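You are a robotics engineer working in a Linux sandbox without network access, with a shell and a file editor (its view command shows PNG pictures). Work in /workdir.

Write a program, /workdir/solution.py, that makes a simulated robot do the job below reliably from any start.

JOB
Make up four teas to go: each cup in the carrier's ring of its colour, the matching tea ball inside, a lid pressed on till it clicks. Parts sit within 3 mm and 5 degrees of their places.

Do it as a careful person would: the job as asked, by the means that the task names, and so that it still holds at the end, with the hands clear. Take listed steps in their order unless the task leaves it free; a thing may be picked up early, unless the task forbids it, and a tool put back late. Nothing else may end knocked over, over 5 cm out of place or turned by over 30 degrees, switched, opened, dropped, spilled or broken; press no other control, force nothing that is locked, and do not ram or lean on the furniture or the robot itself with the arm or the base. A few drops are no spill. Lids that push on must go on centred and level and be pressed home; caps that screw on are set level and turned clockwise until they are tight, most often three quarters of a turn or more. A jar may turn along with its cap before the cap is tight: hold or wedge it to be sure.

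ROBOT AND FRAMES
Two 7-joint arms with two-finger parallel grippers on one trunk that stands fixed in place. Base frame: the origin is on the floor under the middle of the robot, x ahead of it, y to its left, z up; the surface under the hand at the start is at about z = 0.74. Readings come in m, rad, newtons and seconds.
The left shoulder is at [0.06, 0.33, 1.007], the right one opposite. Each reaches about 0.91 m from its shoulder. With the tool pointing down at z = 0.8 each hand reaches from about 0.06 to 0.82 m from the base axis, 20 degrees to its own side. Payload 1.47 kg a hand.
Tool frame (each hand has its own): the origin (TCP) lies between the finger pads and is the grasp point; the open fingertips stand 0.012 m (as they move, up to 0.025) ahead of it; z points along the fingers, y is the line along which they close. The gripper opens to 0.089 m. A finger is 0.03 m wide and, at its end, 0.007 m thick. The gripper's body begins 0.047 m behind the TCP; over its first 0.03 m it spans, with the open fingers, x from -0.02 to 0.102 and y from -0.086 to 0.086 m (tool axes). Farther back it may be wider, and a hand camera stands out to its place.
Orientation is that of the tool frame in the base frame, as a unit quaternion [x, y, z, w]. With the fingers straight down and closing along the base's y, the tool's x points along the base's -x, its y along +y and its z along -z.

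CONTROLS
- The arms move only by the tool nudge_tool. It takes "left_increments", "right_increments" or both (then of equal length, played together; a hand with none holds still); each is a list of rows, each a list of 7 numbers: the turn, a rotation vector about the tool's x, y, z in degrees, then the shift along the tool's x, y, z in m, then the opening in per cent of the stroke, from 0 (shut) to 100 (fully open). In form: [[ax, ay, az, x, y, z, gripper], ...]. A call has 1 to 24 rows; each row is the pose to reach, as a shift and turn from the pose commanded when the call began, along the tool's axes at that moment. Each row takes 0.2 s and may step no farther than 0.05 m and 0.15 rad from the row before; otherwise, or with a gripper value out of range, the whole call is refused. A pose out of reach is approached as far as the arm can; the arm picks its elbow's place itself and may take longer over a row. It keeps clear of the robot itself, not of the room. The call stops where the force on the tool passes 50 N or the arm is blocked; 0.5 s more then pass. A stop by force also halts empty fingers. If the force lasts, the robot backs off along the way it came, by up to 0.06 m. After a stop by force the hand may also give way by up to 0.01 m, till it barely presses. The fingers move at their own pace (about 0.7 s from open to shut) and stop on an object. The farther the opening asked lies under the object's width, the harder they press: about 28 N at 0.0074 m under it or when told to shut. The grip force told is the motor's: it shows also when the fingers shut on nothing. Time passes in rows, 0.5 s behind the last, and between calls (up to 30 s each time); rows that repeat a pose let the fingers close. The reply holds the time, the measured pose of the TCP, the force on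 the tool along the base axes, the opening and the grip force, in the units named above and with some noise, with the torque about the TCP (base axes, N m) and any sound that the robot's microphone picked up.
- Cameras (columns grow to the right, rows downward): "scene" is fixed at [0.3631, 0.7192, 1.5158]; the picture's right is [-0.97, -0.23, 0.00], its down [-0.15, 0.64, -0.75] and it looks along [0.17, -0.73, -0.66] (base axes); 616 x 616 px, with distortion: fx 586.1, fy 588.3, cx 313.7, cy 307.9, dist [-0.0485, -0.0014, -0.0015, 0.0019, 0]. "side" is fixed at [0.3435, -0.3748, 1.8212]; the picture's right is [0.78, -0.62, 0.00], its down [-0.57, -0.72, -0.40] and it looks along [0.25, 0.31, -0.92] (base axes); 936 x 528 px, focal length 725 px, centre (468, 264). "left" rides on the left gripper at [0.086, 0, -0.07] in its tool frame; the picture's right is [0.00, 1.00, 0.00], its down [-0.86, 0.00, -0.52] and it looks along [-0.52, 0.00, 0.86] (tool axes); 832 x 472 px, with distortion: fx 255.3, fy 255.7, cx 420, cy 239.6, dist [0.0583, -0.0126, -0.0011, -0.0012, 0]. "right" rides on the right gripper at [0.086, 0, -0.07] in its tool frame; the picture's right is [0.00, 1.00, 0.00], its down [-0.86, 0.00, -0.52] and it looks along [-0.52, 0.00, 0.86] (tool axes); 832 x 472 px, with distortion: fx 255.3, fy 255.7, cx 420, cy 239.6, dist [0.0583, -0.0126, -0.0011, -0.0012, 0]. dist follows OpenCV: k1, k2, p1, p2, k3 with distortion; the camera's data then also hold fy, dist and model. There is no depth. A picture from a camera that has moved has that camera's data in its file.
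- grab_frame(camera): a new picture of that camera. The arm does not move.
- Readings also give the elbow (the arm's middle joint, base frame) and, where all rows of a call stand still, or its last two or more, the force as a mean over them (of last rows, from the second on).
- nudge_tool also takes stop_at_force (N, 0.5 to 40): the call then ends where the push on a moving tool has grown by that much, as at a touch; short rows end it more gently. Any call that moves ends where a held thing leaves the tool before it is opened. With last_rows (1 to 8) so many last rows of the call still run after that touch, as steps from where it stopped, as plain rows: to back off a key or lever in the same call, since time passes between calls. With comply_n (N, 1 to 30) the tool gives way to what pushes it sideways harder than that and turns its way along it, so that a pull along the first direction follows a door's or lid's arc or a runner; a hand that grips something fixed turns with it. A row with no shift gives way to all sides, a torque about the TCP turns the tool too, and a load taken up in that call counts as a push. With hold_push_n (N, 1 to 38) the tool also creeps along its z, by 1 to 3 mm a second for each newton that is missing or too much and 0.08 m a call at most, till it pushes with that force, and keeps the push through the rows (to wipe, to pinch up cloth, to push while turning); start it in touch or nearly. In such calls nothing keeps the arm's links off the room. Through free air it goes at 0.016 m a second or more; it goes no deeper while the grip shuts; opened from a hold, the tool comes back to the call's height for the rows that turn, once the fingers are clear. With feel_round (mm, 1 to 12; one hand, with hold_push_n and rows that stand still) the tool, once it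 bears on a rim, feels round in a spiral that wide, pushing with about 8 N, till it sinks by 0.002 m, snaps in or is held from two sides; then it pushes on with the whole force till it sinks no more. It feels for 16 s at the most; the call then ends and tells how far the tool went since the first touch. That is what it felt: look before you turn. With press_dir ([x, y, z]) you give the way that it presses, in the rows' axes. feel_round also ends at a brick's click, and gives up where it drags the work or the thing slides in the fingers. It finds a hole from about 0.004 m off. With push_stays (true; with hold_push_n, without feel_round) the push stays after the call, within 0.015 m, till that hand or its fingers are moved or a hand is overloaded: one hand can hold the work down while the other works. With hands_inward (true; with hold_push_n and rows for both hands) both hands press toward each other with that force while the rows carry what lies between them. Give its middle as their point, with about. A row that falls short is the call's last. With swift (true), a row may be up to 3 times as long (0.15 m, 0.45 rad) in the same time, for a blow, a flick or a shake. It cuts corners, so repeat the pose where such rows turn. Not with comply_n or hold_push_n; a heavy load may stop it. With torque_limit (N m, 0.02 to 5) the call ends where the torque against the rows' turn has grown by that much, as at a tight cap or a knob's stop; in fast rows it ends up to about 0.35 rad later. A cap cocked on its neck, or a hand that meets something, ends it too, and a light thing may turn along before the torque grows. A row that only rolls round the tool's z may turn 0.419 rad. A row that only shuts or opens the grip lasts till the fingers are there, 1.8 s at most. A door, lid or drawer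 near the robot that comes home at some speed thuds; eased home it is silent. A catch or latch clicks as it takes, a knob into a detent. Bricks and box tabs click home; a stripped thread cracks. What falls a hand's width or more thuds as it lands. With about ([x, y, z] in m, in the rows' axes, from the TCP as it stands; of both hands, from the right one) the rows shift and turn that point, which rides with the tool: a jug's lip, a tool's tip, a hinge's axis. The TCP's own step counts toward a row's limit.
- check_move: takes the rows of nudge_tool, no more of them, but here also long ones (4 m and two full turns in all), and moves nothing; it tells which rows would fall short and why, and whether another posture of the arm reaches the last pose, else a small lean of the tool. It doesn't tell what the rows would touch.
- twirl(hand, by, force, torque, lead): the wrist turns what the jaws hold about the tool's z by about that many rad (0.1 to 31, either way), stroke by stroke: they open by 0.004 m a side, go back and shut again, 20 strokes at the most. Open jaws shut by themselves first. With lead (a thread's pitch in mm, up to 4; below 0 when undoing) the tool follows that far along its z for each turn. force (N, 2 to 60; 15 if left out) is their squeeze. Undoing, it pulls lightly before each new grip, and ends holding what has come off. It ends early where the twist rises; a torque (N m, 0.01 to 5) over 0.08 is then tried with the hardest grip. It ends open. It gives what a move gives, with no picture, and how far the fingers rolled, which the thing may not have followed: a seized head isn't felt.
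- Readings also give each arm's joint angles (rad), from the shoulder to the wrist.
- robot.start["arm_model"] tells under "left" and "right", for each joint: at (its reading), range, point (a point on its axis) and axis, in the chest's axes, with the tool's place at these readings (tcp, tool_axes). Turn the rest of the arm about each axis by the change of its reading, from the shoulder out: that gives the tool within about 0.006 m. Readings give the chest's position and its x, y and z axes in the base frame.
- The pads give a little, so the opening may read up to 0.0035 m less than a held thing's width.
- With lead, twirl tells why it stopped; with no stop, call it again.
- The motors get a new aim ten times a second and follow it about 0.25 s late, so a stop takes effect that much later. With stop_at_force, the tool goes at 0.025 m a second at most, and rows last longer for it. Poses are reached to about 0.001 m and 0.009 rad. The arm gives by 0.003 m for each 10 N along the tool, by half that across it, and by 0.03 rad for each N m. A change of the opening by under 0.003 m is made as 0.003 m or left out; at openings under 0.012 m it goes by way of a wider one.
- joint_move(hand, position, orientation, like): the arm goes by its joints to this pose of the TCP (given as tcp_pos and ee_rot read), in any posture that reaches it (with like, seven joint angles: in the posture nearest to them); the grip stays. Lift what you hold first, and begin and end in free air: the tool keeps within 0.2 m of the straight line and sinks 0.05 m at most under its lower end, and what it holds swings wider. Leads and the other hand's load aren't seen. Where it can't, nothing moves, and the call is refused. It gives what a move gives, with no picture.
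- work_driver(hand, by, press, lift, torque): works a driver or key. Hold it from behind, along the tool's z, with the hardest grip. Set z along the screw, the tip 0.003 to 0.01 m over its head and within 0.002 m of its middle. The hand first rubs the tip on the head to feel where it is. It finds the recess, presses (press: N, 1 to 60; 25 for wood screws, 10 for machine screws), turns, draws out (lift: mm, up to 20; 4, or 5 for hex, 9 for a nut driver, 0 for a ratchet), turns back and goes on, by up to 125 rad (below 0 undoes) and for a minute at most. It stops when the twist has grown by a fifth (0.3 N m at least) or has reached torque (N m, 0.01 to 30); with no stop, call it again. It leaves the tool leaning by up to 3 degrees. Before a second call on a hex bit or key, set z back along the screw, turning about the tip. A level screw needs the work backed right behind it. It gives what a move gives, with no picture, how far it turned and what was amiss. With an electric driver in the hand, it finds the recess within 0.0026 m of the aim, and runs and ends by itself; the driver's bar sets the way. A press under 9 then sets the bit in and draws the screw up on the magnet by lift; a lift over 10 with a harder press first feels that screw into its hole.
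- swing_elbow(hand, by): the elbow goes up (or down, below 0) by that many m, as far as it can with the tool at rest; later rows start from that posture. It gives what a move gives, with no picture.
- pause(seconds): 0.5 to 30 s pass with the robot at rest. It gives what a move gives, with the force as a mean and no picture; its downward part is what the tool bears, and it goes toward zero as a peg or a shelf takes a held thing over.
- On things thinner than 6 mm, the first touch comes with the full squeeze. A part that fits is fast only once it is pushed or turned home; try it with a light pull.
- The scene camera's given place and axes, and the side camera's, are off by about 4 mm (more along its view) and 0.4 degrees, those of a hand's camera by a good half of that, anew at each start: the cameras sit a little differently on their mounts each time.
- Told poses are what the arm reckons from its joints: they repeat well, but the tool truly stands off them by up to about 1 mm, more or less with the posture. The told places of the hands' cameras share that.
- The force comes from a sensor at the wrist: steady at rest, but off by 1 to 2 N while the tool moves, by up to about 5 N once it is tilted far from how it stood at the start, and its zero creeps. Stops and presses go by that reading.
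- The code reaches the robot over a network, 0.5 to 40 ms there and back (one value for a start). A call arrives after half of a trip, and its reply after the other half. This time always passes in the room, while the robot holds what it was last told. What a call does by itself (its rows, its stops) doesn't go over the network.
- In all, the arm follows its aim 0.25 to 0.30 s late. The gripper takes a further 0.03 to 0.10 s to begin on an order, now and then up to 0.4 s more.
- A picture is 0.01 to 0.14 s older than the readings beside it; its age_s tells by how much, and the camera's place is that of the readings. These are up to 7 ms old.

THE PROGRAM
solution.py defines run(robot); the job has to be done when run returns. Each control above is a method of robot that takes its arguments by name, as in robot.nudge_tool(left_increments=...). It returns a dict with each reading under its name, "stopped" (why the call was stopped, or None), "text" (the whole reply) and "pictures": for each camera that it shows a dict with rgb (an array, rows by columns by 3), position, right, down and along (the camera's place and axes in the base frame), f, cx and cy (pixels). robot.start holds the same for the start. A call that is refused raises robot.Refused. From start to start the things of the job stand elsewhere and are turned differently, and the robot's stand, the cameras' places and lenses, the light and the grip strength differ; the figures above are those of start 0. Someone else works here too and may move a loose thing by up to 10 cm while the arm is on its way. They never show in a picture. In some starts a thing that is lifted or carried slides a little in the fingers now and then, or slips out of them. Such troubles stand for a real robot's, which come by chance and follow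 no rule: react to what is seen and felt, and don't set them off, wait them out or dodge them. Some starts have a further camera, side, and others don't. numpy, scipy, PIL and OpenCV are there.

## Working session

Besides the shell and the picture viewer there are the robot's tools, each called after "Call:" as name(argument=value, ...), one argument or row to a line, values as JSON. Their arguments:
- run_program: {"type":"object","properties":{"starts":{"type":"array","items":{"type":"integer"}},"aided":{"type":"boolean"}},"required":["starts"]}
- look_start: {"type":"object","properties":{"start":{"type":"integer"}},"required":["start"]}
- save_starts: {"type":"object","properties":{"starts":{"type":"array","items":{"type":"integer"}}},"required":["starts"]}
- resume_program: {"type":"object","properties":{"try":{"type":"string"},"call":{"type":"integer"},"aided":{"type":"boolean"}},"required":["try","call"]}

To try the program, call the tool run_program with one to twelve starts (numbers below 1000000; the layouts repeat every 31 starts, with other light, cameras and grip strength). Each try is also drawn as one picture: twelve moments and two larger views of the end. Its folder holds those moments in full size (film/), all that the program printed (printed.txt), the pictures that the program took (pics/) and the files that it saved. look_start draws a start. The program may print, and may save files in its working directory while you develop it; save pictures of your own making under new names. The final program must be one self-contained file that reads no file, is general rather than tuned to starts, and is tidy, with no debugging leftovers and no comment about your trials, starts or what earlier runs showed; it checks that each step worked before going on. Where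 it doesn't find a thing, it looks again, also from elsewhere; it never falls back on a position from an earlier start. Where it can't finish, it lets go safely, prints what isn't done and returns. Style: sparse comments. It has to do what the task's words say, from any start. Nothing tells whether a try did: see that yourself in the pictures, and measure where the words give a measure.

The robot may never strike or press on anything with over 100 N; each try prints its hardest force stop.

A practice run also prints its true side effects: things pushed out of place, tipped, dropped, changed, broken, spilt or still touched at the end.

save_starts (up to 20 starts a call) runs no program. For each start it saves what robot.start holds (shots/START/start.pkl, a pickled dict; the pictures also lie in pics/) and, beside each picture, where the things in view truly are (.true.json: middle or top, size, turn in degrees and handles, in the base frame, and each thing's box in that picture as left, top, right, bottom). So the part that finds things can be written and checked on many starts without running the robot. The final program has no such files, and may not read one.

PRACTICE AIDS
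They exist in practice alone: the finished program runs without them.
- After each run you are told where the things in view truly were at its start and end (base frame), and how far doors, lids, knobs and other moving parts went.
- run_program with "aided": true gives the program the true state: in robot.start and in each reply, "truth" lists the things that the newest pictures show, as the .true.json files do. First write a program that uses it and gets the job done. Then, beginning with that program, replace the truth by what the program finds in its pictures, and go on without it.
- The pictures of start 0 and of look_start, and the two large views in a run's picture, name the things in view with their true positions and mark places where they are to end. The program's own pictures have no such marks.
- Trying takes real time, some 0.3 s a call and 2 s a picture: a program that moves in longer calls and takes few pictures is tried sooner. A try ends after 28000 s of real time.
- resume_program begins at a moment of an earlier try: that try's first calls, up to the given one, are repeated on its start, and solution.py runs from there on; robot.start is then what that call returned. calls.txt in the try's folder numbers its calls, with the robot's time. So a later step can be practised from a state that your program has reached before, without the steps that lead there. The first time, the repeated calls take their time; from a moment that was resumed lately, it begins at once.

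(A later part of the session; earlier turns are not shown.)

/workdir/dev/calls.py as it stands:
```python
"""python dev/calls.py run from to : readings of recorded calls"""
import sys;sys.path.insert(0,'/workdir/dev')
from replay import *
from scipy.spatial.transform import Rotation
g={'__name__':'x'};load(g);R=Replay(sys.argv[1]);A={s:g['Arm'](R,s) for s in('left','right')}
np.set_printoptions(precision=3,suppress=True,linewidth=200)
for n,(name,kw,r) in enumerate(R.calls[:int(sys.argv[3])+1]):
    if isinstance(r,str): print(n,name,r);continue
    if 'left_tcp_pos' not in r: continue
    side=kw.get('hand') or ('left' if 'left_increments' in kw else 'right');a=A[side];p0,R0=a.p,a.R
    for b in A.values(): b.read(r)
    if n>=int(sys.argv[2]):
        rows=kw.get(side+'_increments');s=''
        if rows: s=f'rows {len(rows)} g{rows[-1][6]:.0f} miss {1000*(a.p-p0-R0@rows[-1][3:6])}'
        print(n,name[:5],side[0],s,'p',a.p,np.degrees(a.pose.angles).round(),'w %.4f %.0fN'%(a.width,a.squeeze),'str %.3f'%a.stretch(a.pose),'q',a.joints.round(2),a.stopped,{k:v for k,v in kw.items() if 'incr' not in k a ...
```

```bash
cd /workdir && cat src/40_plan.py
```

```text
# A grasp puts the point at `height` on the part's axis at `point` of the tool frame; `tilt` is the tool's at set-down.
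Jaws = namedtuple("Jaws", "width opening shut release")
Grasp = namedtuple("Grasp", "style jaws tilt height point cost")
Plan = namedtuple("Plan", "cost arm grasp pick spot")
JAWS = {"cup": Jaws(0.056, 0.08, 0.051, 0.076), "base": Jaws(0.048, 0.072, 0.042, 0.068),
        "ball": Jaws(0.025, 0.044, 0.0, 0.04), "knob": Jaws(0.008, 0.024, 0.0, 0.0112),
        "lid": Jaws(0.047, 0.066, 0.039, 0.062), "shut": Jaws(0.0, 0.0, 0.0, 0.0)}
HALF_WAY = {"cup": 83, "ball": 43}
TILT_RANGE = deg([-30, 58])


def headroom(tilt):
    """How far above a cup's floor a ball has to be for leaning fingers to open without wedging in the rim."""
    return max(0.0, 0.047 * (abs(tilt) - deg(8.5)))


def grasps(thing):
    """The ways to take an upright part from above."""
    jaws = JAWS[thing.kind]
    tip = fingertip(jaws.width)
    if thing.kind == "cup":
        for tilt, depth in itertools.product(deg([0, 8, 15, 22, 30, 37, 44, 50, 58]), (0.019, 0.009)):
            yield Grasp("rim", jaws, tilt, 0.0695, (0, 0, tip - depth), tilt + 0.6 * (depth < 0.01))
    elif thing.kind == "lid":
        for tilt in deg([0, 5, 10, 14, 18, 25, 32, 40, 48, 56]):
            aside = -0.009 * min(1, tilt / deg(25))
            yield Grasp("boss", jaws, tilt, 0.011 + (0.0155 + aside) * np.sin(tilt), (aside, 0, tip), 2 * tilt)
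    else:
        knob = JAWS["knob"]
        for tilt in deg([0, 4, 8, 10, 11, 12, 13, 14, 16, 18, 20, 23, 26]):
            yield Grasp("knob", knob, tilt, 0.0236 + min(0.0014, headroom(tilt)), (-0.021 * tilt, 0, fingertip(knob.width)),
                        6 * tilt + 3 * (headroom(tilt) > 0.002))
        for tilt in deg([0, 15, 25, 32, 39, 45, 51, 58]):
            yield Grasp("body", jaws, tilt, 0.0105, (-0.009 * min(1, tilt / deg(30)), 0, tip - 0.005), 0.5 + tilt)


def grasps_across(thing, yaw, tilt):
    """The grasps of a toppled part that stand it up, or turn it half way, or else leave it as it lies."""
    x, _, z = thing.axis @ Pose((0, 0, 0), yaw, tilt).R
    needed, jaws = np.arctan2(x, -z), JAWS[thing.kind]
    options = [(14 + abs(tilt), tilt)]
    for rest in deg([0, HALF_WAY.get(thing.kind, 0)]):
        wanted = needed - np.sign(needed) * rest
        final = np.clip(wanted, *TILT_RANGE)
        if abs(wanted - final) < deg(16) and thing.axis[2] < np.cos(1.4 * rest):
            options.append((4 * rest + 5 * abs(wanted - final) + (4 if thing.kind == "lid" else 0.3) * abs(final), final))
    cost, final = min(options)
    if thing.kind == "cup":
        holds = [(jaws, 0.0695, 0.014)] * int(abs(needed) < deg(115)) + [(JAWS["base"], 0.014, 0.012)] * int(abs(needed) > deg(75))
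    else:
        holds = [(jaws, 0.0105, 0.004) if thing.kind == "ball" else (jaws, 0.011 + 0.0155 * abs(np.sin(needed)), 0.0)]
    return [Grasp("across", jaws, final, height, (0, 0, fingertip(jaws.width) - depth), cost) for jaws, height, depth in holds]


def grasps_aside():
    """Grasps with the fingers' edge, which get a ball out of a tight place however it lies."""
    jaws = JAWS["ball"]._replace(opening=0.038)
    for tilt, aside in itertools.product(deg([0, 12, 24]), (-0.009, 0.009)):
        yield Grasp("across", jaws, tilt, 0.0105, (aside, 0, fingertip(jaws.width) - 0.003), 15 + tilt)


def pose_for(point_in_world, point_in_tool, *angles):
    pose = Pose((0, 0, 0), *angles)
    return pose.moved(point_in_world - pose.R @ np.asarray(point_in_tool))


def lowest_of_hand(pose, width):
    return pose.to_world(hand_points(width))[:, 2].min()


def lift_of(thing, seat):
    """How far above its place a part has to be before it can come in from the side."""
    if seat is None:
        return 0.03
    return {"cup": 0.044, "ball": 0.079, "lid": 0.022}[thing.kind]


class Planner:
    def __init__(self, world, arms):
        self.world, self.arms = world, arms

    def clearance(self, arm, pose, opening, ignore=(), hold=None):
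        points = pose.to_world(hand_points(round(opening, 3)))
        wrist = arm.wrist(pose)
        forearm = np.array([wrist, wrist + 0.1 * unit(arm.shoulder + 0.3 * UP - wrist)])
        aside = points - PARKED * [1, -arm.sign, 1]
        gap = min(0.05, points[:, 2].min() - TABLE + 0.02, wrist[2] - 0.055 - TABLE,
                  corner_distance(np.hypot(*aside.T[:2]) - 0.11, -aside[:, 2] - 0.015).min())
        if hold:
            load = held_at(hold, pose).outline()
            points, ignore, gap = np.vstack([points, load]), (*ignore, hold.thing), min(gap, load[:, 2].min() - TABLE)
        low = points[points[:, 2] < TABLE + 0.15]
        for body in self.world.obstacles():
            near = points if isinstance(body, Card) else low
            if body in ignore or not len(near) or (isinstance(body, Thing) and apart(body.foot, pose.p) > 0.4):
                continue
            gap = min(gap, body.distance(near).min(), body.distance(forearm).min() - 0.055)
        return gap

    def best_yaw(self, arm, point, in_tool, tilt, lift, opening, ignore, yaws=None, after=None):
        """The cheapest pose that has the tool's point at this point, and that can be left upward."""
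        middle = arm.outward(point)
        if yaws is None:
            yaws = middle + deg(np.arange(-120, 121, 15) if tilt < deg(12) else np.arange(-84, 85, 6))
        options = []
        for yaw in yaws:
            pose = pose_for(point, in_tool, yaw, tilt)
            stretch = max(arm.stretch(pose), arm.stretch(pose.moved(lift * UP)))
            if stretch <= MAX_STRETCH:
                options.append((0.12 * (yaw - middle) ** 2 + 15 * max(0, stretch - EASY_STRETCH)
                                + (0.1 * abs(yaw - after.yaw) if after else 0), pose))
        best = (np.inf, None)
        for cost, pose in sorted(options, key=lambda option: option[0]):
            if cost >= best[0]:
                break
            cost += 12 * max(arm.strain(step) for step in (after or pose).steps_to(pose, 0.06, 0.35))
            if cost >= best[0]:
                continue
            gap = min(self.clearance(arm, pose.moved(up * UP), opening, ignore) for up in (0, 0.025))
            cost += 100 * max(0, 0.018 - gap)
            if gap > 0.002 and cost < best[0]:
                best = (cost, pose)
        return best

    def setting(self, arm, hold, foot, seat, after):
        """The cheapest pose that sets the held thing down with its foot at this place."""
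        ignore = [hold.thing] + [thing for thing in self.world.things if seat and thing.seat == seat]
        lift = lift_of(hold.thing, seat)
        if seat and hold.thing.kind == "ball":
            # A ball need not hover straight above the cup's wide mouth.
            ignore, lift = ignore + [self.world.carrier], 0.02
        return self.best_yaw(arm, foot, hold.foot, hold.lean[0], lift, hold.grasp.jaws.width + 0.014, ignore, after=after)

    def pickings(self, thing):
        """The ways to take a part, the cheapest first."""
        plans = []
        for arm in self.arms:
            if thing.upright:
                options = [(grasp, grasp.tilt, None) for grasp in grasps(thing)]
            else:
                middle, azimuth = arm.outward(thing.foot), np.arctan2(thing.axis[1], thing.axis[0])
                yaws = [yaw for yaw in azimuth + np.pi * np.arange(-1, 4) if abs(yaw - middle) < deg(130)]
                options = [(grasp, tilt, [yaw]) for yaw in yaws for tilt in np.linspace(*TILT_RANGE, 12)
                           for grasp in grasps_across(thing, yaw, tilt)]
            if thing.kind == "ball":
                options += [(grasp, grasp.tilt, None) for grasp in grasps_aside()]
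            for grasp, tilt, yaws in options:
                cost, pick = self.best_yaw(arm, thing.at(grasp.height), grasp.point, tilt, 0.04,
                                           grasp.jaws.opening, [thing], yaws)
                if pick and lowest_of_hand(pick, grasp.jaws.width) > TABLE + 0.001:
                    cost += grasp.cost + 0.5 * apart(thing.foot, arm.shoulder) + thing.failures[arm, grasp]
                    plans.append(Plan(cost, arm, grasp, pick, None))
        return sorted(plans, key=lambda plan: plan.cost)

    def direct(self, thing, seat):
        """The best way to take a part and put it into its seat in one go."""
        best = None
        for plan in self.pickings(thing):
            if best and plan.cost >= best.cost:
                break
            if plan.grasp.style in ("body", "across") or plan.grasp.tilt > deg(31 if thing.kind == "cup" else 27):
                continue
            hold = hold_of(thing, plan.pick, plan.grasp)
            cost = plan.cost + self.setting(plan.arm, hold, self.world.place_of(thing, seat), seat, plan.pick)[0]
            if cost < (best.cost if best else np.inf):
                best = plan._replace(cost=cost)
        return best

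    def staged(self, thing, seat):
        """A way to bring a part to a free spot of the table from which it can go straight to its seat."""
        goal = self.world.place_of(thing, seat)
        spots = sorted(self.world.free_spots(thing), key=lambda spot: apart(spot, thing.foot) + 0.3 * apart(spot, goal))
        plans = self.pickings(thing)[:3]
        best = None
        for rank, spot in enumerate(spots):
            if min(apart(spot, arm.shoulder) for arm in self.arms) > 0.69:
                continue
            if best and rank > best[1] + 12:
                break
            for plan in plans:
                hold = hold_of(thing, plan.pick, plan.grasp)
                cost = plan.cost + self.setting(plan.arm, hold, spot, None, plan.pick)[0]
                if np.isfinite(cost):
                    with self.world.supposing(gone=thing):
                        then = self.direct(thing.placed(spot, UP), seat)
                    cost += (then.cost if then else np.inf) + 3 * apart(spot, thing.foot)
                    if cost < (best[0].cost if best else np.inf):
                        best = (plan._replace(cost=cost, spot=spot), best[1] if best else rank)
                    break
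        return best and best[0]

    def righting(self, thing):
        """A way to take a toppled part to a roomy spot of the table."""
        options = []
        for plan in self.pickings(thing)[:6]:
            hold, pose = hold_of(thing, plan.pick, plan.grasp), Pose((0, 0, 0), 0.0, plan.grasp.tilt)
            load = held_at(hold, pose)
            rise = load.foot[2] - min(load.outline()[:, 2].min(), lowest_of_hand(pose, plan.grasp.jaws.width))
            for spot in self.world.free_spots(thing, 0.09)[::2] + rise * UP:
                reach = apart(spot, plan.arm.shoulder)
                if reach < 0.69 and spot[1] * plan.arm.sign > -0.1:
                    cost = plan.cost + self.setting(plan.arm, hold, spot, None, plan.pick)[0]
                    options.append(plan._replace(cost=cost + apart(spot, thing.foot) + 3 * abs(reach - 0.5), spot=spot))
        return min((plan for plan in options if np.isfinite(plan.cost)), key=lambda plan: plan.cost, default=None)

    def plan(self, thing, seat):
        if not thing.upright:
            return self.righting(thing)
        direct = self.direct(thing, seat)
        if direct and (direct.cost < 3.0 or thing.moves > 2):
            return direct
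        staged = self.staged(thing, seat)
        return staged if not direct or (staged and staged.cost + 0.5 < direct.cost) else direct

    def shoving(self, thing):
        """A push with shut fingers that gets a part out of a tight place, to the plan's spot."""
        outline = thing.outline()
        low, high = outline[:, 2].min(), outline[:, 2].max()
        others = [body for body in self.world.obstacles() if body is not thing]
        arm = min(self.arms, key=lambda arm: apart(thing.foot, arm.shoulder))
        plans = []
        for angle, length in itertools.product(deg(np.arange(0, 360, 20)), (0.04, 0.09)):
            way = heading(angle)
            room = [min(0.08, *(body.distance(outline + share * length * way).min() for body in others))
                    for share in np.linspace(0, 1, 5)]
            if min(room) < room[0] - 0.002 or room[-1] < room[0] + 0.008:
                continue
            behind = ((thing.middle - outline) @ way).max()
            for share, gap, tilt in itertools.product((0.35, 0.7), (0.013, 0.024), deg([0, 15, 30, 45])):
                grasp = Grasp("shove", JAWS["shut"], tilt, low + share * (high - low), (0, 0, fingertip(0.0)), tilt + share)
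                start = (thing.middle - (behind + gap) * way) * [1, 1, 0] + grasp.height * UP
                cost, pick = self.best_yaw(arm, start, grasp.point, tilt, 0.04, 0.0, ())
                if pick and lowest_of_hand(pick, 0.0) > TABLE + 0.001:
                    shift = (length + gap - 0.01) * way
                    if arm.stretch(pick.moved(shift)) < MAX_STRETCH and all(
                            self.clearance(arm, pose, 0.0, [thing]) > 0.002 for pose in pick.steps_to(pick.moved(shift), 0.02, 1)):
                        plans.append(Plan(cost + grasp.cost + 15 * length - 80 * room[-1], arm, grasp, pick, thing.foot + shift))
                        break
        return min(plans, key=lambda plan: plan.cost, default=None)

    def shut_in(self):
        """The balls and lids that could not be reached once the cups stand in the carrier."""
        carrier = self.world.carrier
        cups = [Thing("cup", seat, carrier.ring(seat, CARRIER_FLOOR)) for seat in COLOURS]
        with self.world.supposing(added=cups):
            return [thing for thing in self.world.things if thing.kind != "cup" and not thing.seat
                    and thing.foot[0] > carrier.origin[0] + CARRIER_HALF and not self.pickings(thing)]

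    def nudging(self, thing, target, arms):
        """The best way to take hold of a part where it is seated."""
        ignore = [other for other in self.world.things if other.seat == thing.seat] + [self.world.carrier]
        plans = []
        for arm, grasp in itertools.product(arms, grasps(thing)):
            options = [(grasp, thing.at(grasp.height), None, 0.0)]
            if thing.kind == "ball":
                # The fingers have to stay near the middle of the cup.
                options, offset = [], (thing.foot - target) * [1, 1, 0]
                for yaw in arm.outward(target) + deg(np.arange(-90, 91, 15)) if grasp.style == "knob" else ():
                    closing = heading(yaw + np.pi / 2)
                    aside = offset @ closing
                    jaws = grasp.jaws._replace(opening=0.0116 + 2 * abs(aside))
                    point = thing.at(grasp.height) - (offset + aside * closing) / 2
                    options.append((grasp._replace(jaws=jaws), point, [yaw], 400 * abs(aside)))
            for grasp, point, yaws, extra in options:
                cost, pick = self.best_yaw(arm, point, grasp.point, grasp.tilt, 0.04, grasp.jaws.opening, ignore, yaws)
                if pick:
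                    plans.append(Plan(cost + extra + grasp.cost + 0.5 * apart(point, arm.shoulder), arm, grasp, pick, None))
        if not plans:
            raise Trouble(f"no way to take hold of the {thing}")
        return min(plans, key=lambda plan: plan.cost)

    def route(self, arm, goal):
        """Waypoints to the goal: up, across and down, as low as is clear."""
        start, hold = arm.pose, arm.held
        opening = arm.width if hold else arm.opening
        wanted = 0.014 if hold else 0.025
        wanted = min(wanted, self.clearance(arm, goal, opening, hold=hold) - 0.003)
        floor = max(start.p[2], goal.p[2]) if hold else max(min(start.p[2], goal.p[2]), TABLE + 0.135)
        best = (-np.inf, None)
        for back, up in sorted(itertools.product((0, 0.06, 0.14), np.arange(0, 0.17, 0.02)), key=sum):
            ends = [end.at_height(max(floor + up, end.p[2])) for end in (start, goal)]
            across = [end.moved(back * heading(arm.outward(end.p))) for end in ends] if back else []
            way = [arm.within_reach(pose) for pose in (ends[0], *across, ends[1])]
            gap = np.inf
            for pose in (step for a, b in zip(way, way[1:]) for step in a.steps_to(b, 0.02, 0.2)):
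                gap = min(gap, self.clearance(arm, arm.within_reach(pose), opening, hold=hold))
                if gap <= best[0]:
                    break
            if gap > best[0]:
                best = (gap, way)
            if gap >= wanted:
                break
        if best[0] < 0.0:
            raise Trouble("no clear way for the arm")
        stops = [start] + best[1] + [goal]
        return [b for a, b in zip(stops, stops[1:])
                if b is goal or np.linalg.norm(b.p - a.p) + np.abs(b.angles - a.angles).sum() > 0.002]
```

```bash
cd /workdir && cat src/35_world.py; python dev/calls.py runs/029_start196 160 195
```

```text
STEEPEST = deg(64)
SLIDE = np.eye(6)[:2] * 0.01
SLIDE_AND_TURN = np.eye(6)[[0, 1, 5]] * [[0.01], [0.01], [0.2]]
ANY_WAY = np.diag([0.01] * 3 + [0.03] * 3)
RESTING_LEANS = {"cup": (0, 30, 60, 83, 180), "ball": (0, 43, 102), "lid": (0, 18, 35)}


def disc(outer, inner=0.0):
    reach = int(outer / CELL) + 1
    radius = CELL * np.hypot(*np.mgrid[-reach:reach + 1, -reach:reach + 1])
    kernel = ((radius <= outer) & (radius >= inner)).astype(np.float32)
    return kernel / kernel.sum()


def peak_of(scores):
    index = np.unravel_index(scores.argmax(), scores.shape)
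    return scores[index], GRID[index][0], GRID[index][1]


class World:
    """What is known of the things on the table."""

    def __init__(self):
        self.things, self.carrier, self.card, self.views = [], None, None, 0
        self.bare, self.card_edge, self.looks = np.zeros((3, *GRID.shape[:2]), np.float32)

    def obstacles(self):
        return self.things + [fixture for fixture in (self.carrier, self.card) if fixture]

    def seated(self, kind, seat):
        return next((thing for thing in self.things if thing.kind == kind and thing.seat == seat), None)

    def riders(self, thing):
        """The parts that move when this one is slid."""
        return [other for other in self.things if other is thing or (thing.seat and other.seat == thing.seat and thing.kind != "ball")]

    def loose(self, kind, seat):
        return [thing for thing in self.things if thing.kind == kind and thing.colour in (seat, WHITE) and not thing.seat]

    def count(self, kind):
        colours = [thing.colour for thing in self.things if thing.kind == kind]
        return len(colours if kind == "lid" else set(colours))

    def unexplored(self, point):
        """How much of the work area round a point no camera has seen."""
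        near = np.linalg.norm(GRID[..., :2] - point[:2], axis=-1) < 0.16
        if self.carrier:
            near &= np.linalg.norm(GRID - self.carrier.origin, axis=-1) < 0.55
        return (near & (self.looks < 1)).sum() + 0.3 * (near & (self.looks < 2)).sum()

    def place_of(self, thing, seat, spot=None):
        """Where the foot of a part is to go: into its seat, or else to the spot."""
        if not seat:
            return spot
        cup = thing.kind != "cup" and self.seated("cup", seat)
        return (cup.foot if cup else self.carrier.ring(seat, CARRIER_FLOOR)) + SEAT_HEIGHT[thing.kind] * UP

    def free_spots(self, thing, room=0.06):
        spots = GRID[::10, ::10][self.bare[::10, ::10] > 0.9] + TABLE * UP
        spots = spots[(spots[:, 0] > 0.4) & (np.abs(spots[:, 1]) < 0.5)]
        gaps = [body.distance(spots + 0.01 * UP) for body in self.obstacles() if body is not thing]
        return spots[np.min(gaps, axis=0) > room]

    @contextmanager
    def supposing(self, gone=None, added=()):
        real, self.things = self.things, [thing for thing in self.things if thing is not gone] + list(added)
        try:
            yield
        finally:
            self.things = real

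    def blockers(self, view, *but):
        return view.robot + view.outlines([body for owner in self.obstacles() if owner not in but
                                           for body in owner.bodies()])

    def map_table(self, view):
        """Notes where the table is bare and where the card's front edge stands on it."""
        labels = view.plan_view(TABLE)
        wood, white = (labels == WOOD).astype(np.float32), (labels == WHITE).astype(np.float32)
        self.bare = np.maximum(self.bare, cv2.filter2D(wood, -1, disc(0.045)))
        self.looks += (labels != DARK) & (np.linalg.norm(GRID[..., :2] - view.origin[:2], axis=-1) < 1.3 * (view.origin[2] - TABLE))
        ahead, behind = np.roll(wood, 2, 0), np.roll(white, -2, 0)
        self.card_edge += ahead * behind - 0.3 * ahead * np.roll(wood, -2, 0) - 0.3 * np.roll(white, 2, 0) * behind

    def find_card(self):
        open_behind = np.roll(self.bare, -round(0.075 / CELL), 0) > 0.9
        evidence, best = np.clip(self.card_edge, -0.6, 1) - open_behind, (0.45,)
        reach = int(CARD_HALF / CELL)
        for yaw in deg(np.arange(-30, 30.1, 1.5)):
            line = np.zeros((2 * reach + 1,) * 2, np.float32)
            end = np.round(reach * np.array([np.cos(yaw), -np.sin(yaw)])).astype(int)
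            cv2.line(line, (reach - end).tolist(), (reach + end).tolist(), 1.0)
            best = max(best, (*peak_of(cv2.filter2D(evidence, -1, line / line.sum())), yaw))
        self.card = Card(*best[1:]) if len(best) > 1 else None
        if self.card:
            self.things = [thing for thing in self.things if self.card.distance(thing.middle[None])[0] > 0.005]

    def find_carrier(self, view):
        """Searches the whole picture for the square of four rings."""
        labels = view.plan_view(CARRIER_TOP)
        rings = {colour: cv2.filter2D((labels == colour).astype(np.float32), -1, disc(RING_OUTER, RING_INNER))
                 for colour in COLOURS}
        layouts = [self.carrier.corners] if self.carrier else [
            dict(zip(COLOURS, corners)) for corners in itertools.permutations(itertools.product((1, -1), repeat=2))]
        best, guess = 0.9 if self.carrier else 2.2, None
        for corners, turn in itertools.product(layouts, deg(np.arange(-45, 45, 6))):
            model = Carrier(0, 0, turn + (self.carrier.yaw if self.carrier else 0), corners)
            score, x, y = peak_of(sum(np.roll(rings[colour], -np.round(model.ring(colour)[:2] / CELL).astype(int), (0, 1))
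                                      for colour in COLOURS))
            if score > best:
                best, guess = score, Carrier(x, y, model.yaw, corners)
        return guess

    def track_carrier(self, view):
        load = [thing for thing in self.things if thing.seat]
        blockers = self.blockers(view, self.carrier, *load)

        def fitted(carrier, jump):
            cargo = view.outlines([body._replace(points=jump.apply(body.points))
                                   for thing in load if thing.kind != "ball" for body in thing.bodies()])
            return view.fit(carrier.rings(), carrier.to_world(CARRIER_TOP * UP), SLIDE_AND_TURN,
                            blockers + cargo, (14, 8, 4, 2))

        def accept(*motions):
            for motion, body in itertools.product(motions, (self.carrier, *load)):
                body.shift(motion)
            view.found.add(self.carrier)

        if self.carrier:
            if view.steepness(self.carrier.to_world(CARRIER_TOP * UP)) > STEEPEST - deg(10):
                return
            fit = fitted(self.carrier, Motion(self.carrier.origin, np.zeros(6)))
            if fit.match > 0.55 and fit.doubt < 0.0004:
                accept(fit.motion)
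            if fit.match > 0.55 or fit.seen < 0.5:
                return
        guess = self.find_carrier(view)
        if guess:
            old = self.carrier or guess
            jump = Motion(old.origin, np.r_[guess.origin - old.origin, 0, 0, guess.yaw - old.yaw])
            fit = fitted(guess, jump)
            if fit.match > 0.6 and fit.doubt < 0.0006:
                self.carrier = old
                accept(jump, fit.motion)

    def calibrate(self, arm, views):
        """Finds how the hand's camera sits on its mount from views of the rings at several yaws."""
        rows, wanted = [np.eye(9)[:6] / np.repeat([0.004, 0.005], 3)[:, None]], [np.zeros(6)]
        pivot = self.carrier.to_world(CARRIER_TOP * UP)
        for view in views:
            view.mounted(np.zeros(6))
            view.slack = 0.0
            fit = view.fit(self.carrier.rings(), pivot, ANY_WAY, self.blockers(view, self.carrier), (14, 8, 4, 2, 2))
            if fit.match > 0.7 and fit.doubt < 0.0006:
                lever = np.cross(view.tool.T, pivot - view.origin).T
                block = np.block([[-view.tool, -lever], [np.zeros((3, 3)), -view.tool]])
                weights = 1 / np.repeat([0.0004, 0.003], 3)
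                rows.append(weights[:, None] * np.hstack([block, np.eye(6)[:, [0, 1, 5]]]))
                wanted.append(weights * fit.motion.twist)
        solution, misfit = np.linalg.lstsq(np.vstack(rows), np.concatenate(wanted), rcond=None)[:2]
        if len(rows) < 4 or misfit.sum() > 60:
            return False
        arm.mount = solution[:6]
        return True

    def opening_of(self, view, ball):
        """For a ball within a cup: that cup, and the outline of the mouth through which it is seen."""
        for cup in self.things:
            if cup.kind == "cup" and cup.upright and apart(cup.foot, ball.foot) < 0.02 and ball.foot[2] < cup.at(0.04)[2]:
                mouth = view.outlines([Body(cup, WHITE, circle(cup.at(HEIGHT["cup"]), cup.axis, 0.028, 32))])
                return cup, mouth[0] if mouth else None
        return None, None

    def locate(self, view, thing, *but, reaches=(9, 5, 2), freedoms=None):
        """Fits a resting part to the picture; also tells how much of it shows in its own colour."""
        cup, mouth = self.opening_of(view, thing) if thing.kind == "ball" else (None, None)
        if cup and not mouth:
            return Fit(Motion(thing.foot, np.zeros(6)), 0.0, 0.0, 1.0), 0.5
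        blockers = self.blockers(view, thing, *but, *((cup, self.carrier) if cup else ()))
        if freedoms is None:
            freedoms = SLIDE if thing.upright else SLIDE_AND_TURN
        bodies = thing.bodies()
        fit = view.fit(bodies[1:] if thing.kind == "cup" and thing.seat else bodies, thing.middle, freedoms,
                       blockers, reaches, mouth)
        bodies = [body._replace(points=fit.motion.apply(body.points)) for body in bodies]
        counts = [view.showing(body, blockers + view.outlines([other for other in bodies if other is not body]), mouth)
                  for body in bodies]
        own = sum(count[body.label] for count, body in zip(counts, bodies))
        return fit, (own + 3) / (sum(counts)[:DARK].sum() + 6)

    def track(self, view, thing):
        """Follows a part; returns False if it ought to show in this picture and does not."""
        steepness = view.steepness(thing.middle)
        if steepness > (deg(20) if thing.seat else STEEPEST):
            return True
        fit, filled = self.locate(view, thing)
        if fit.seen < 0.3:
            return True
        if fit.match < 0.5 or filled < 0.6:
            thing.misses += fit.seen > 0.6 and steepness < deg(45)
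            if filled < 0.25 or thing.misses > 2:
                self.things.remove(thing)
            return False
        doubt = fit.doubt + view.slack * np.tan(steepness)
        if doubt < max(1.2 * thing.doubt, 0.0008) or np.linalg.norm(fit.motion.twist[:2]) > 0.002 + 3 * doubt:
            for body in self.riders(thing) if thing.kind == "lid" else [thing]:
                body.shift(fit.motion)
            thing.doubt = doubt
            view.found.add(thing)
        thing.misses, thing.last_seen = 0, self.views
        return True

    def guesses(self, view, label, pixel):
        """The parts that a patch of colour could belong to."""
        def standing(kind, colour, height):
            return Thing(kind, colour, view.on_plane(pixel, TABLE + height) - height * UP)

        if label != WHITE:
            return [standing("ball", label, 0.011)]
        cup = standing("cup", WHITE, 0.07)
        wall, rim = cup.bodies()
        counts = view.showing(wall, view.robot + view.outlines([rim]))
        cup.colour = max(COLOURS, key=lambda colour: counts[colour])
        return [standing("lid", WHITE, 0.011)] + ([cup] if counts[cup.colour] > max(5, 0.4 * counts.sum()) else [])

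    def discover(self, view, strays):
        """Looks for parts in what the known things leave unexplained; `strays` were not where they had been."""
        for label in (WHITE, *COLOURS):
            blockers = self.blockers(view, *strays)
            for pixel, radius in view.patches(label, view.covered([b for b in blockers if b.body.label != WOOD])):
                point = view.on_plane(pixel, TABLE + 0.01)
                size = radius * np.linalg.norm(point - view.origin) / view.focal[0]
                if view.steepness(point) > STEEPEST or not (0.012 if label == WHITE else 0.005) < size < 0.08:
                    continue
                best, found = 0.7, None
                for guess in self.guesses(view, label, pixel):
                    fit, filled = self.locate(view, guess, *strays, reaches=(12, 8, 4, 2))
                    if fit.seen > 0.55 and filled > 0.75 and fit.match > best:
                        guess.shift(fit.motion)
                        best, found = fit.match, guess
                if found:
                    self.admit(view, found, strays)

    def admit(self, view, found, strays):
        if any(body.distance(found.middle[None])[0] < 0.6 * RADIUS[found.kind]
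               for body in self.obstacles() if body not in strays):
            return
        same = [thing for thing in strays if (thing.kind, thing.colour) == (found.kind, found.colour)
                and apart(thing.foot, found.foot) < 0.15]
        if same:
            thing = min(same, key=lambda thing: apart(thing.foot, found.foot))
            strays.remove(thing)
            thing.foot, thing.axis, thing.seat, thing.doubt = found.foot, found.axis, None, 1.0
            found = thing
        if found not in self.things:
            self.things.append(found)
        self.track(view, found)

    def agreement(self, guess, views, scales):
        """Fits a part that may lie any way to the pictures, ever less freely; tells how well it then agrees."""
        tip = 0.03 if guess.kind == "ball" else 0.15
        freedoms = np.diag([0.01, 0.01, 0.006, tip, tip, 0.2])
        for scale in scales:
            score, weight = 0.0, 0.0
            for view in views:
                fit, filled = self.locate(view, guess, freedoms=scale * freedoms,
                                          reaches=(14, 8, 4, 2) if scale == 1 else (4, 2))
                guess.shift(fit.motion)
                score, weight = score + fit.seen * fit.match * filled, weight + fit.seen
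        return score / max(weight, 0.4 * len(views))

    def postures(self, view, thing):
        """The ways in which a fallen part could lie, on the table or on the carrier, the likeliest first."""
        known = [outline for outline in self.blockers(view, self.carrier)
                 if thing.kind == "cup" or getattr(outline.body.owner, "kind", None) != "cup"]
        axes = [np.cos(deg(lean)) * UP + np.sin(deg(lean)) * heading(azimuth) for lean in RESTING_LEANS[thing.kind]
                for azimuth in deg(np.arange(0, 360, 30) if lean % 180 else [0])]
        scored = []
        for label in {body.label for body in thing.bodies()}:
            for pixel, radius in view.patches(label, view.covered(known)):
                point = view.on_plane(pixel, TABLE + 0.02)
                size = radius * np.linalg.norm(point - view.origin) / view.focal[0]
                if view.steepness(point) > deg(55) or not 0.45 < size / RADIUS[thing.kind] < 1.9:
                    continue
                for axis, support in itertools.product(axes, (TABLE, CARRIER_TOP, CARRIER_FLOOR + HEIGHT["cup"])):
                    guess = Thing(thing.kind, thing.colour, -axis * HEIGHT[thing.kind] / 2, axis)
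                    middle = view.on_plane(pixel, support - guess.outline()[:, 2].min())
                    if support == TABLE or self.carrier.distance((middle * [1, 1, 0])[None])[0] < 0.01:
                        guess.foot += middle
                        scored.append((self.agreement(guess, [view], [1]), guess))
        return [guess for score, guess in sorted(scored, key=lambda pair: -pair[0]) if score > 0.5]

    def reinstate(self, thing, guesses, views):
        """Takes a fallen part back among the known things if one of the guesses holds in all the pictures."""
        scores = [self.agreement(guess, views, (1, 0.3, 0.05)) for guess in guesses]
        best = guesses[np.argmax(scores)]
        if max(scores) < 0.55:
            return False
        thing.foot, thing.axis, thing.seat, thing.doubt, thing.upset = best.foot, best.axis, None, 1.0, False
        if best.upright:
            thing.foot, thing.axis = best.middle - UP * HEIGHT[thing.kind] / 2, UP
            if thing.kind != "lid" and np.linalg.norm(thing.foot - self.place_of(thing, thing.colour)) < 0.014:
                thing.seat, thing.foot[2] = thing.colour, self.place_of(thing, thing.colour)[2]
            elif thing.foot[2] < TABLE + 0.006:
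                thing.foot[2] = TABLE
        self.things.append(thing)
        return True

    def gauge(self, view):
        """Measures how the held part sits in the fingers, which squeeze a cup or lid oval."""
        arm = view.arm
        thing, now, closing = arm.held.thing, arm.carried(), arm.R[:, 1]
        thing.foot, thing.axis = now.foot, now.axis
        if arm.held.grasp.style == "across":
            return
        squash = max(0.0, 1 - (arm.width + 0.0011) / SOFT_WIDTH.get(thing.kind, 0.001))
        bodies = [body._replace(points=body.points - squash * np.outer((body.points - thing.foot) @ closing, closing))
                  for body in thing.bodies()]
        freedoms = np.zeros((5, 6))
        freedoms[:3, :3] = [[0.0015], [0.0005], [0.0015]] * arm.R.T
        freedoms[3:, 3:] = deg(1.2 if thing.kind == "lid" else 2) * circle(np.zeros(3), thing.axis, 1.0, 4)[:2]
        fit = view.fit(bodies, thing.at(0.85 * HEIGHT[thing.kind]), freedoms, self.blockers(view, thing, self.carrier),
                       (10, 6, 3, 2))
        if fit.match > 0.5:
            thing.shift(fit.motion)
            arm.held = hold_of(thing, arm.pose, arm.held.grasp)
            view.found.add(thing)

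    def observe(self, view):
        self.views += 1
        held = view.arm.held and view.arm.held.thing
        if held:
            self.gauge(view)
        self.track_carrier(view)
        shut = [thing.seat for thing in self.things if thing.kind == "lid" and thing.seat]
        open_ = [thing for thing in self.things if thing is not held and (thing.kind == "lid" or thing.seat not in shut)]
        strays = [thing for thing in open_ if not self.track(view, thing)]
        self.discover(view, strays)
160 nudge l rows 12 g50 miss [-0.409  0.328 -0.987] p [0.605 0.248 0.81 ] [190. -22.   0.] w 0.0435 0N str 0.573 q [ 0.57  0.88 -0.7   1.36  0.58  1.5  -0.03] None 
161 nudge l rows 4 g50 miss [ 0.091 -0.272  0.513] p [0.605 0.248 0.771] [190. -22.   0.] w 0.0435 0N str 0.570 q [ 0.56  0.94 -0.67  1.37  0.6   1.43 -0.04] None {'stop_at_force': 4}
162 nudge l rows 3 g0 miss [0.  0.  0.2] p [0.605 0.248 0.772] [190. -22.   0.] w 0.0255 28N str 0.570 q [ 0.56  0.94 -0.67  1.37  0.6   1.43 -0.04] None 
163 nudge l rows 3 g0 miss [-0.1  0.3 -0.4] p [0.605 0.248 0.791] [190. -22.   0.] w 0.0255 28N str 0.571 q [ 0.56  0.91 -0.68  1.37  0.58  1.46 -0.03] None 
164 nudge l rows 12 g0 miss [ 0.457 -0.391  0.753] p [0.644 0.25  0.801] [178.  38.   0.] w 0.0248 28N str 0.383 q [-0.14  0.59  0.53  2.12  1.13 -0.44 -1.05] None 
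166 nudge l rows 2 g0 miss [-0.244 -0.501 -0.347] p [0.643 0.25  0.795] [178.  38.  -0.] w 0.0248 28N str 0.382 q [-0.18  0.62  0.56  2.14  1.06 -0.47 -1.  ] None 
167 nudge l rows 2 g0 miss [0.556 0.399 0.253] p [0.644 0.251 0.795] [178.  38.   0.] w 0.0248 28N str 0.384 q [-0.16  0.61  0.54  2.12  1.09 -0.46 -1.02] None 
168 nudge l rows 4 g0 miss [-0.344  1.099  1.653] p [0.643 0.251 0.769] [178.  38.   0.] w 0.0248 28N str 0.388 q [-0.2   0.7   0.58  2.13  0.96 -0.52 -0.94] stopped in row 4 (left hand): the force on the tool changed by as much as was asked; the commanded pose now lies on the row's line, as far along as the tool got {'stop_at_force': 2.5}
169 nudge l rows 3 g45 miss [0. 0. 0.] p [0.643 0.251 0.769] [178.  38.   0.] w 0.0395 0N str 0.388 q [-0.2   0.7   0.58  2.13  0.96 -0.52 -0.94] None 
170 nudge l rows 7 g45 miss [-0.6 -0.6  0.1] p [0.643 0.251 0.87 ] [178.  38.  -0.] w 0.0395 0N str 0.377 q [-0.11  0.46  0.51  1.92  1.9  -0.39 -1.81] None 
171 nudge l rows 10 g45 miss [  8.1 -44.  -36.9] p [0.608 0.416 1.013] [-170.    8.    0.] w 0.0395 0N str 0.505 q [-0.31  1.02  0.91  0.47  2.34 -1.67 -2.91] None 
172 nudge l rows 24 g45 miss [  1.812 -19.406 -16.865] p [0.606 0.417 1.014] [-155.    8.    0.] w 0.0395 0N str 0.505 q [-0.3   1.01  0.87  0.48  2.35 -1.67 -2.65] None 
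173 nudge l rows 24 g45 miss [ -0.247 -15.434 -14.055] p [0.604 0.418 1.014] [-144.    8.   -0.] w 0.0395 0N str 0.506 q [-0.27  1.    0.78  0.47  2.4  -1.67 -2.47] None 
174 nudge l rows 24 g45 miss [ -3.018 -16.12  -15.16 ] p [0.601 0.419 1.014] [-133.    8.   -0.] w 0.0395 0N str 0.507 q [-0.25  0.99  0.68  0.46  2.47 -1.67 -2.3 ] None 
175 nudge l rows 24 g45 miss [ -4.888 -16.506 -16.965] p [0.599 0.42  1.014] [-128.    8.   -0.] w 0.0395 0N str 0.507 q [-0.25  0.98  0.66  0.48  2.48 -1.67 -2.2 ] None 
176 nudge l rows 24 g45 miss [ -6.529 -16.769 -17.388] p [0.598 0.421 1.014] [-122.    8.   -1.] w 0.0395 0N str 0.507 q [-0.23  0.98  0.58  0.46  2.55 -1.67 -2.12] None 
177 nudge l rows 24 g45 miss [ -7.371 -17.431 -18.112] p [0.597 0.421 1.014] [-116.    8.   -1.] w 0.0395 0N str 0.507 q [-0.22  0.98  0.54  0.47  2.57 -1.67 -2.03] None 
178 nudge l rows 24 g45 miss [ -9.571 -17.331 -18.012] p [0.594 0.421 1.014] [-111.    8.   -1.] w 0.0395 0N str 0.507 q [-0.21  0.97  0.46  0.47  2.63 -1.67 -1.95] None 
179 nudge l rows 24 g45 miss [-11.212 -17.294 -20.035] p [0.593 0.422 1.013] [-106.    8.   -2.] w 0.0395 0N str 0.507 q [-0.2   0.97  0.41  0.46  2.67 -1.67 -1.87] None 
180 nudge l rows 24 g45 miss [-13.053 -17.757 -20.359] p [0.591 0.422 1.013] [-100.    8.   -2.] w 0.0395 0N str 0.508 q [-0.18  0.96  0.33  0.47  2.73 -1.67 -1.79] None 
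181 nudge l rows 24 g45 miss [ -7.302 -21.71  -21.559] p [0.589 0.423 1.013] [-97.   8.  -2.] w 0.0395 0N str 0.508 q [-0.18  0.96  0.31  0.48  2.74 -1.67 -1.74] None 
182 nudge l rows 24 g45 miss [ -7.356 -21.534 -22.4  ] p [0.588 0.423 1.012] [-93.   8.  -2.] w 0.0395 0N str 0.508 q [-0.18  0.96  0.29  0.48  2.77 -1.67 -1.68] None 
183 nudge l rows 24 g45 miss [ -8.424 -21.559 -22.468] p [0.587 0.423 1.012] [-90.   8.  -2.] w 0.0395 0N str 0.507 q [-0.18  0.92  0.28  0.55  2.78 -1.64 -1.61] None 
184 nudge l rows 24 g45 miss [ -8.74 -22.34 -22.66] p [0.586 0.423 1.012] [-86.   8.  -2.] w 0.0395 0N str 0.508 q [-0.16  0.94  0.2   0.5   2.83 -1.66 -1.58] None 
185 nudge l rows 24 g45 miss [ -9.96 -21.76 -22.44] p [0.584 0.423 1.012] [-83.   8.  -3.] w 0.0395 0N str 0.508 q [-0.16  0.95  0.2   0.49  2.84 -1.67 -1.52] None 
186 nudge l rows 24 g45 miss [-10.7   -22.223 -23.338] p [0.583 0.424 1.012] [-79.   8.  -3.] w 0.0395 0N str 0.507 q [-0.16  0.92  0.19  0.55  2.85 -1.64 -1.45] None 
187 nudge l rows 24 g45 miss [-11.377 -22.538 -23.462] p [0.582 0.423 1.012] [-75.   8.  -3.] w 0.0395 0N str 0.509 q [-0.16  0.94  0.18  0.52  2.85 -1.67 -1.4 ] None 
188 nudge l rows 24 g45 miss [-11.242 -23.153 -24.4  ] p [0.582 0.423 1.012] [-75.   8.  -3.] w 0.0395 0N str 0.509 q [-0.15  0.94  0.18  0.51  2.85 -1.67 -1.39] None 
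189 nudge l rows 24 g45 miss [-12.842 -22.316 -24.253] p [0.581 0.424 1.012] [-71.   8.  -3.] w 0.0395 0N str 0.509 q [-0.15  0.93  0.17  0.52  2.86 -1.67 -1.32] None 
190 nudge l rows 24 g45 miss [-14.384 -22.922 -25.108] p [0.579 0.424 1.011] [-68.   8.  -3.] w 0.0395 0N str 0.509 q [-0.15  0.93  0.16  0.53  2.87 -1.67 -1.26] None 
191 nudge l rows 24 g45 miss [-15.251 -23.127 -25.238] p [0.577 0.424 1.011] [-64.   7.  -3.] w 0.0395 0N str 0.509 q [-0.15  0.92  0.15  0.54  2.88 -1.67 -1.21] None 
192 nudge l rows 24 g45 miss [-16.524 -22.792 -25.968] p [0.576 0.425 1.01 ] [-61.   7.  -3.] w 0.0395 0N str 0.510 q [-0.15  0.92  0.14  0.55  2.88 -1.67 -1.15] None 
193 nudge l rows 24 g45 miss [-17.933 -23.433 -26.7  ] p [0.574 0.425 1.01 ] [-60.   7.  -3.] w 0.0395 0N str 0.508 q [-0.15  0.89  0.14  0.6   2.89 -1.65 -1.14] None 
194 nudge l rows 24 g45 miss [-19.9   -22.267 -27.7  ] p [0.571 0.426 1.009] [-53.   7.  -4.] w 0.0395 0N str 0.508 q [-0.16  0.88  0.12  0.63  2.91 -1.64 -1.01] None 
195 nudge l rows 24 g45 miss [-21.111 -22.714 -27.514] p [0.57  0.427 1.01 ] [-46.   6.  -4.] w 0.0395 0N str 0.508 q [-0.16  0.88  0.11  0.63  2.92 -1.65 -0.9 ] None 
```

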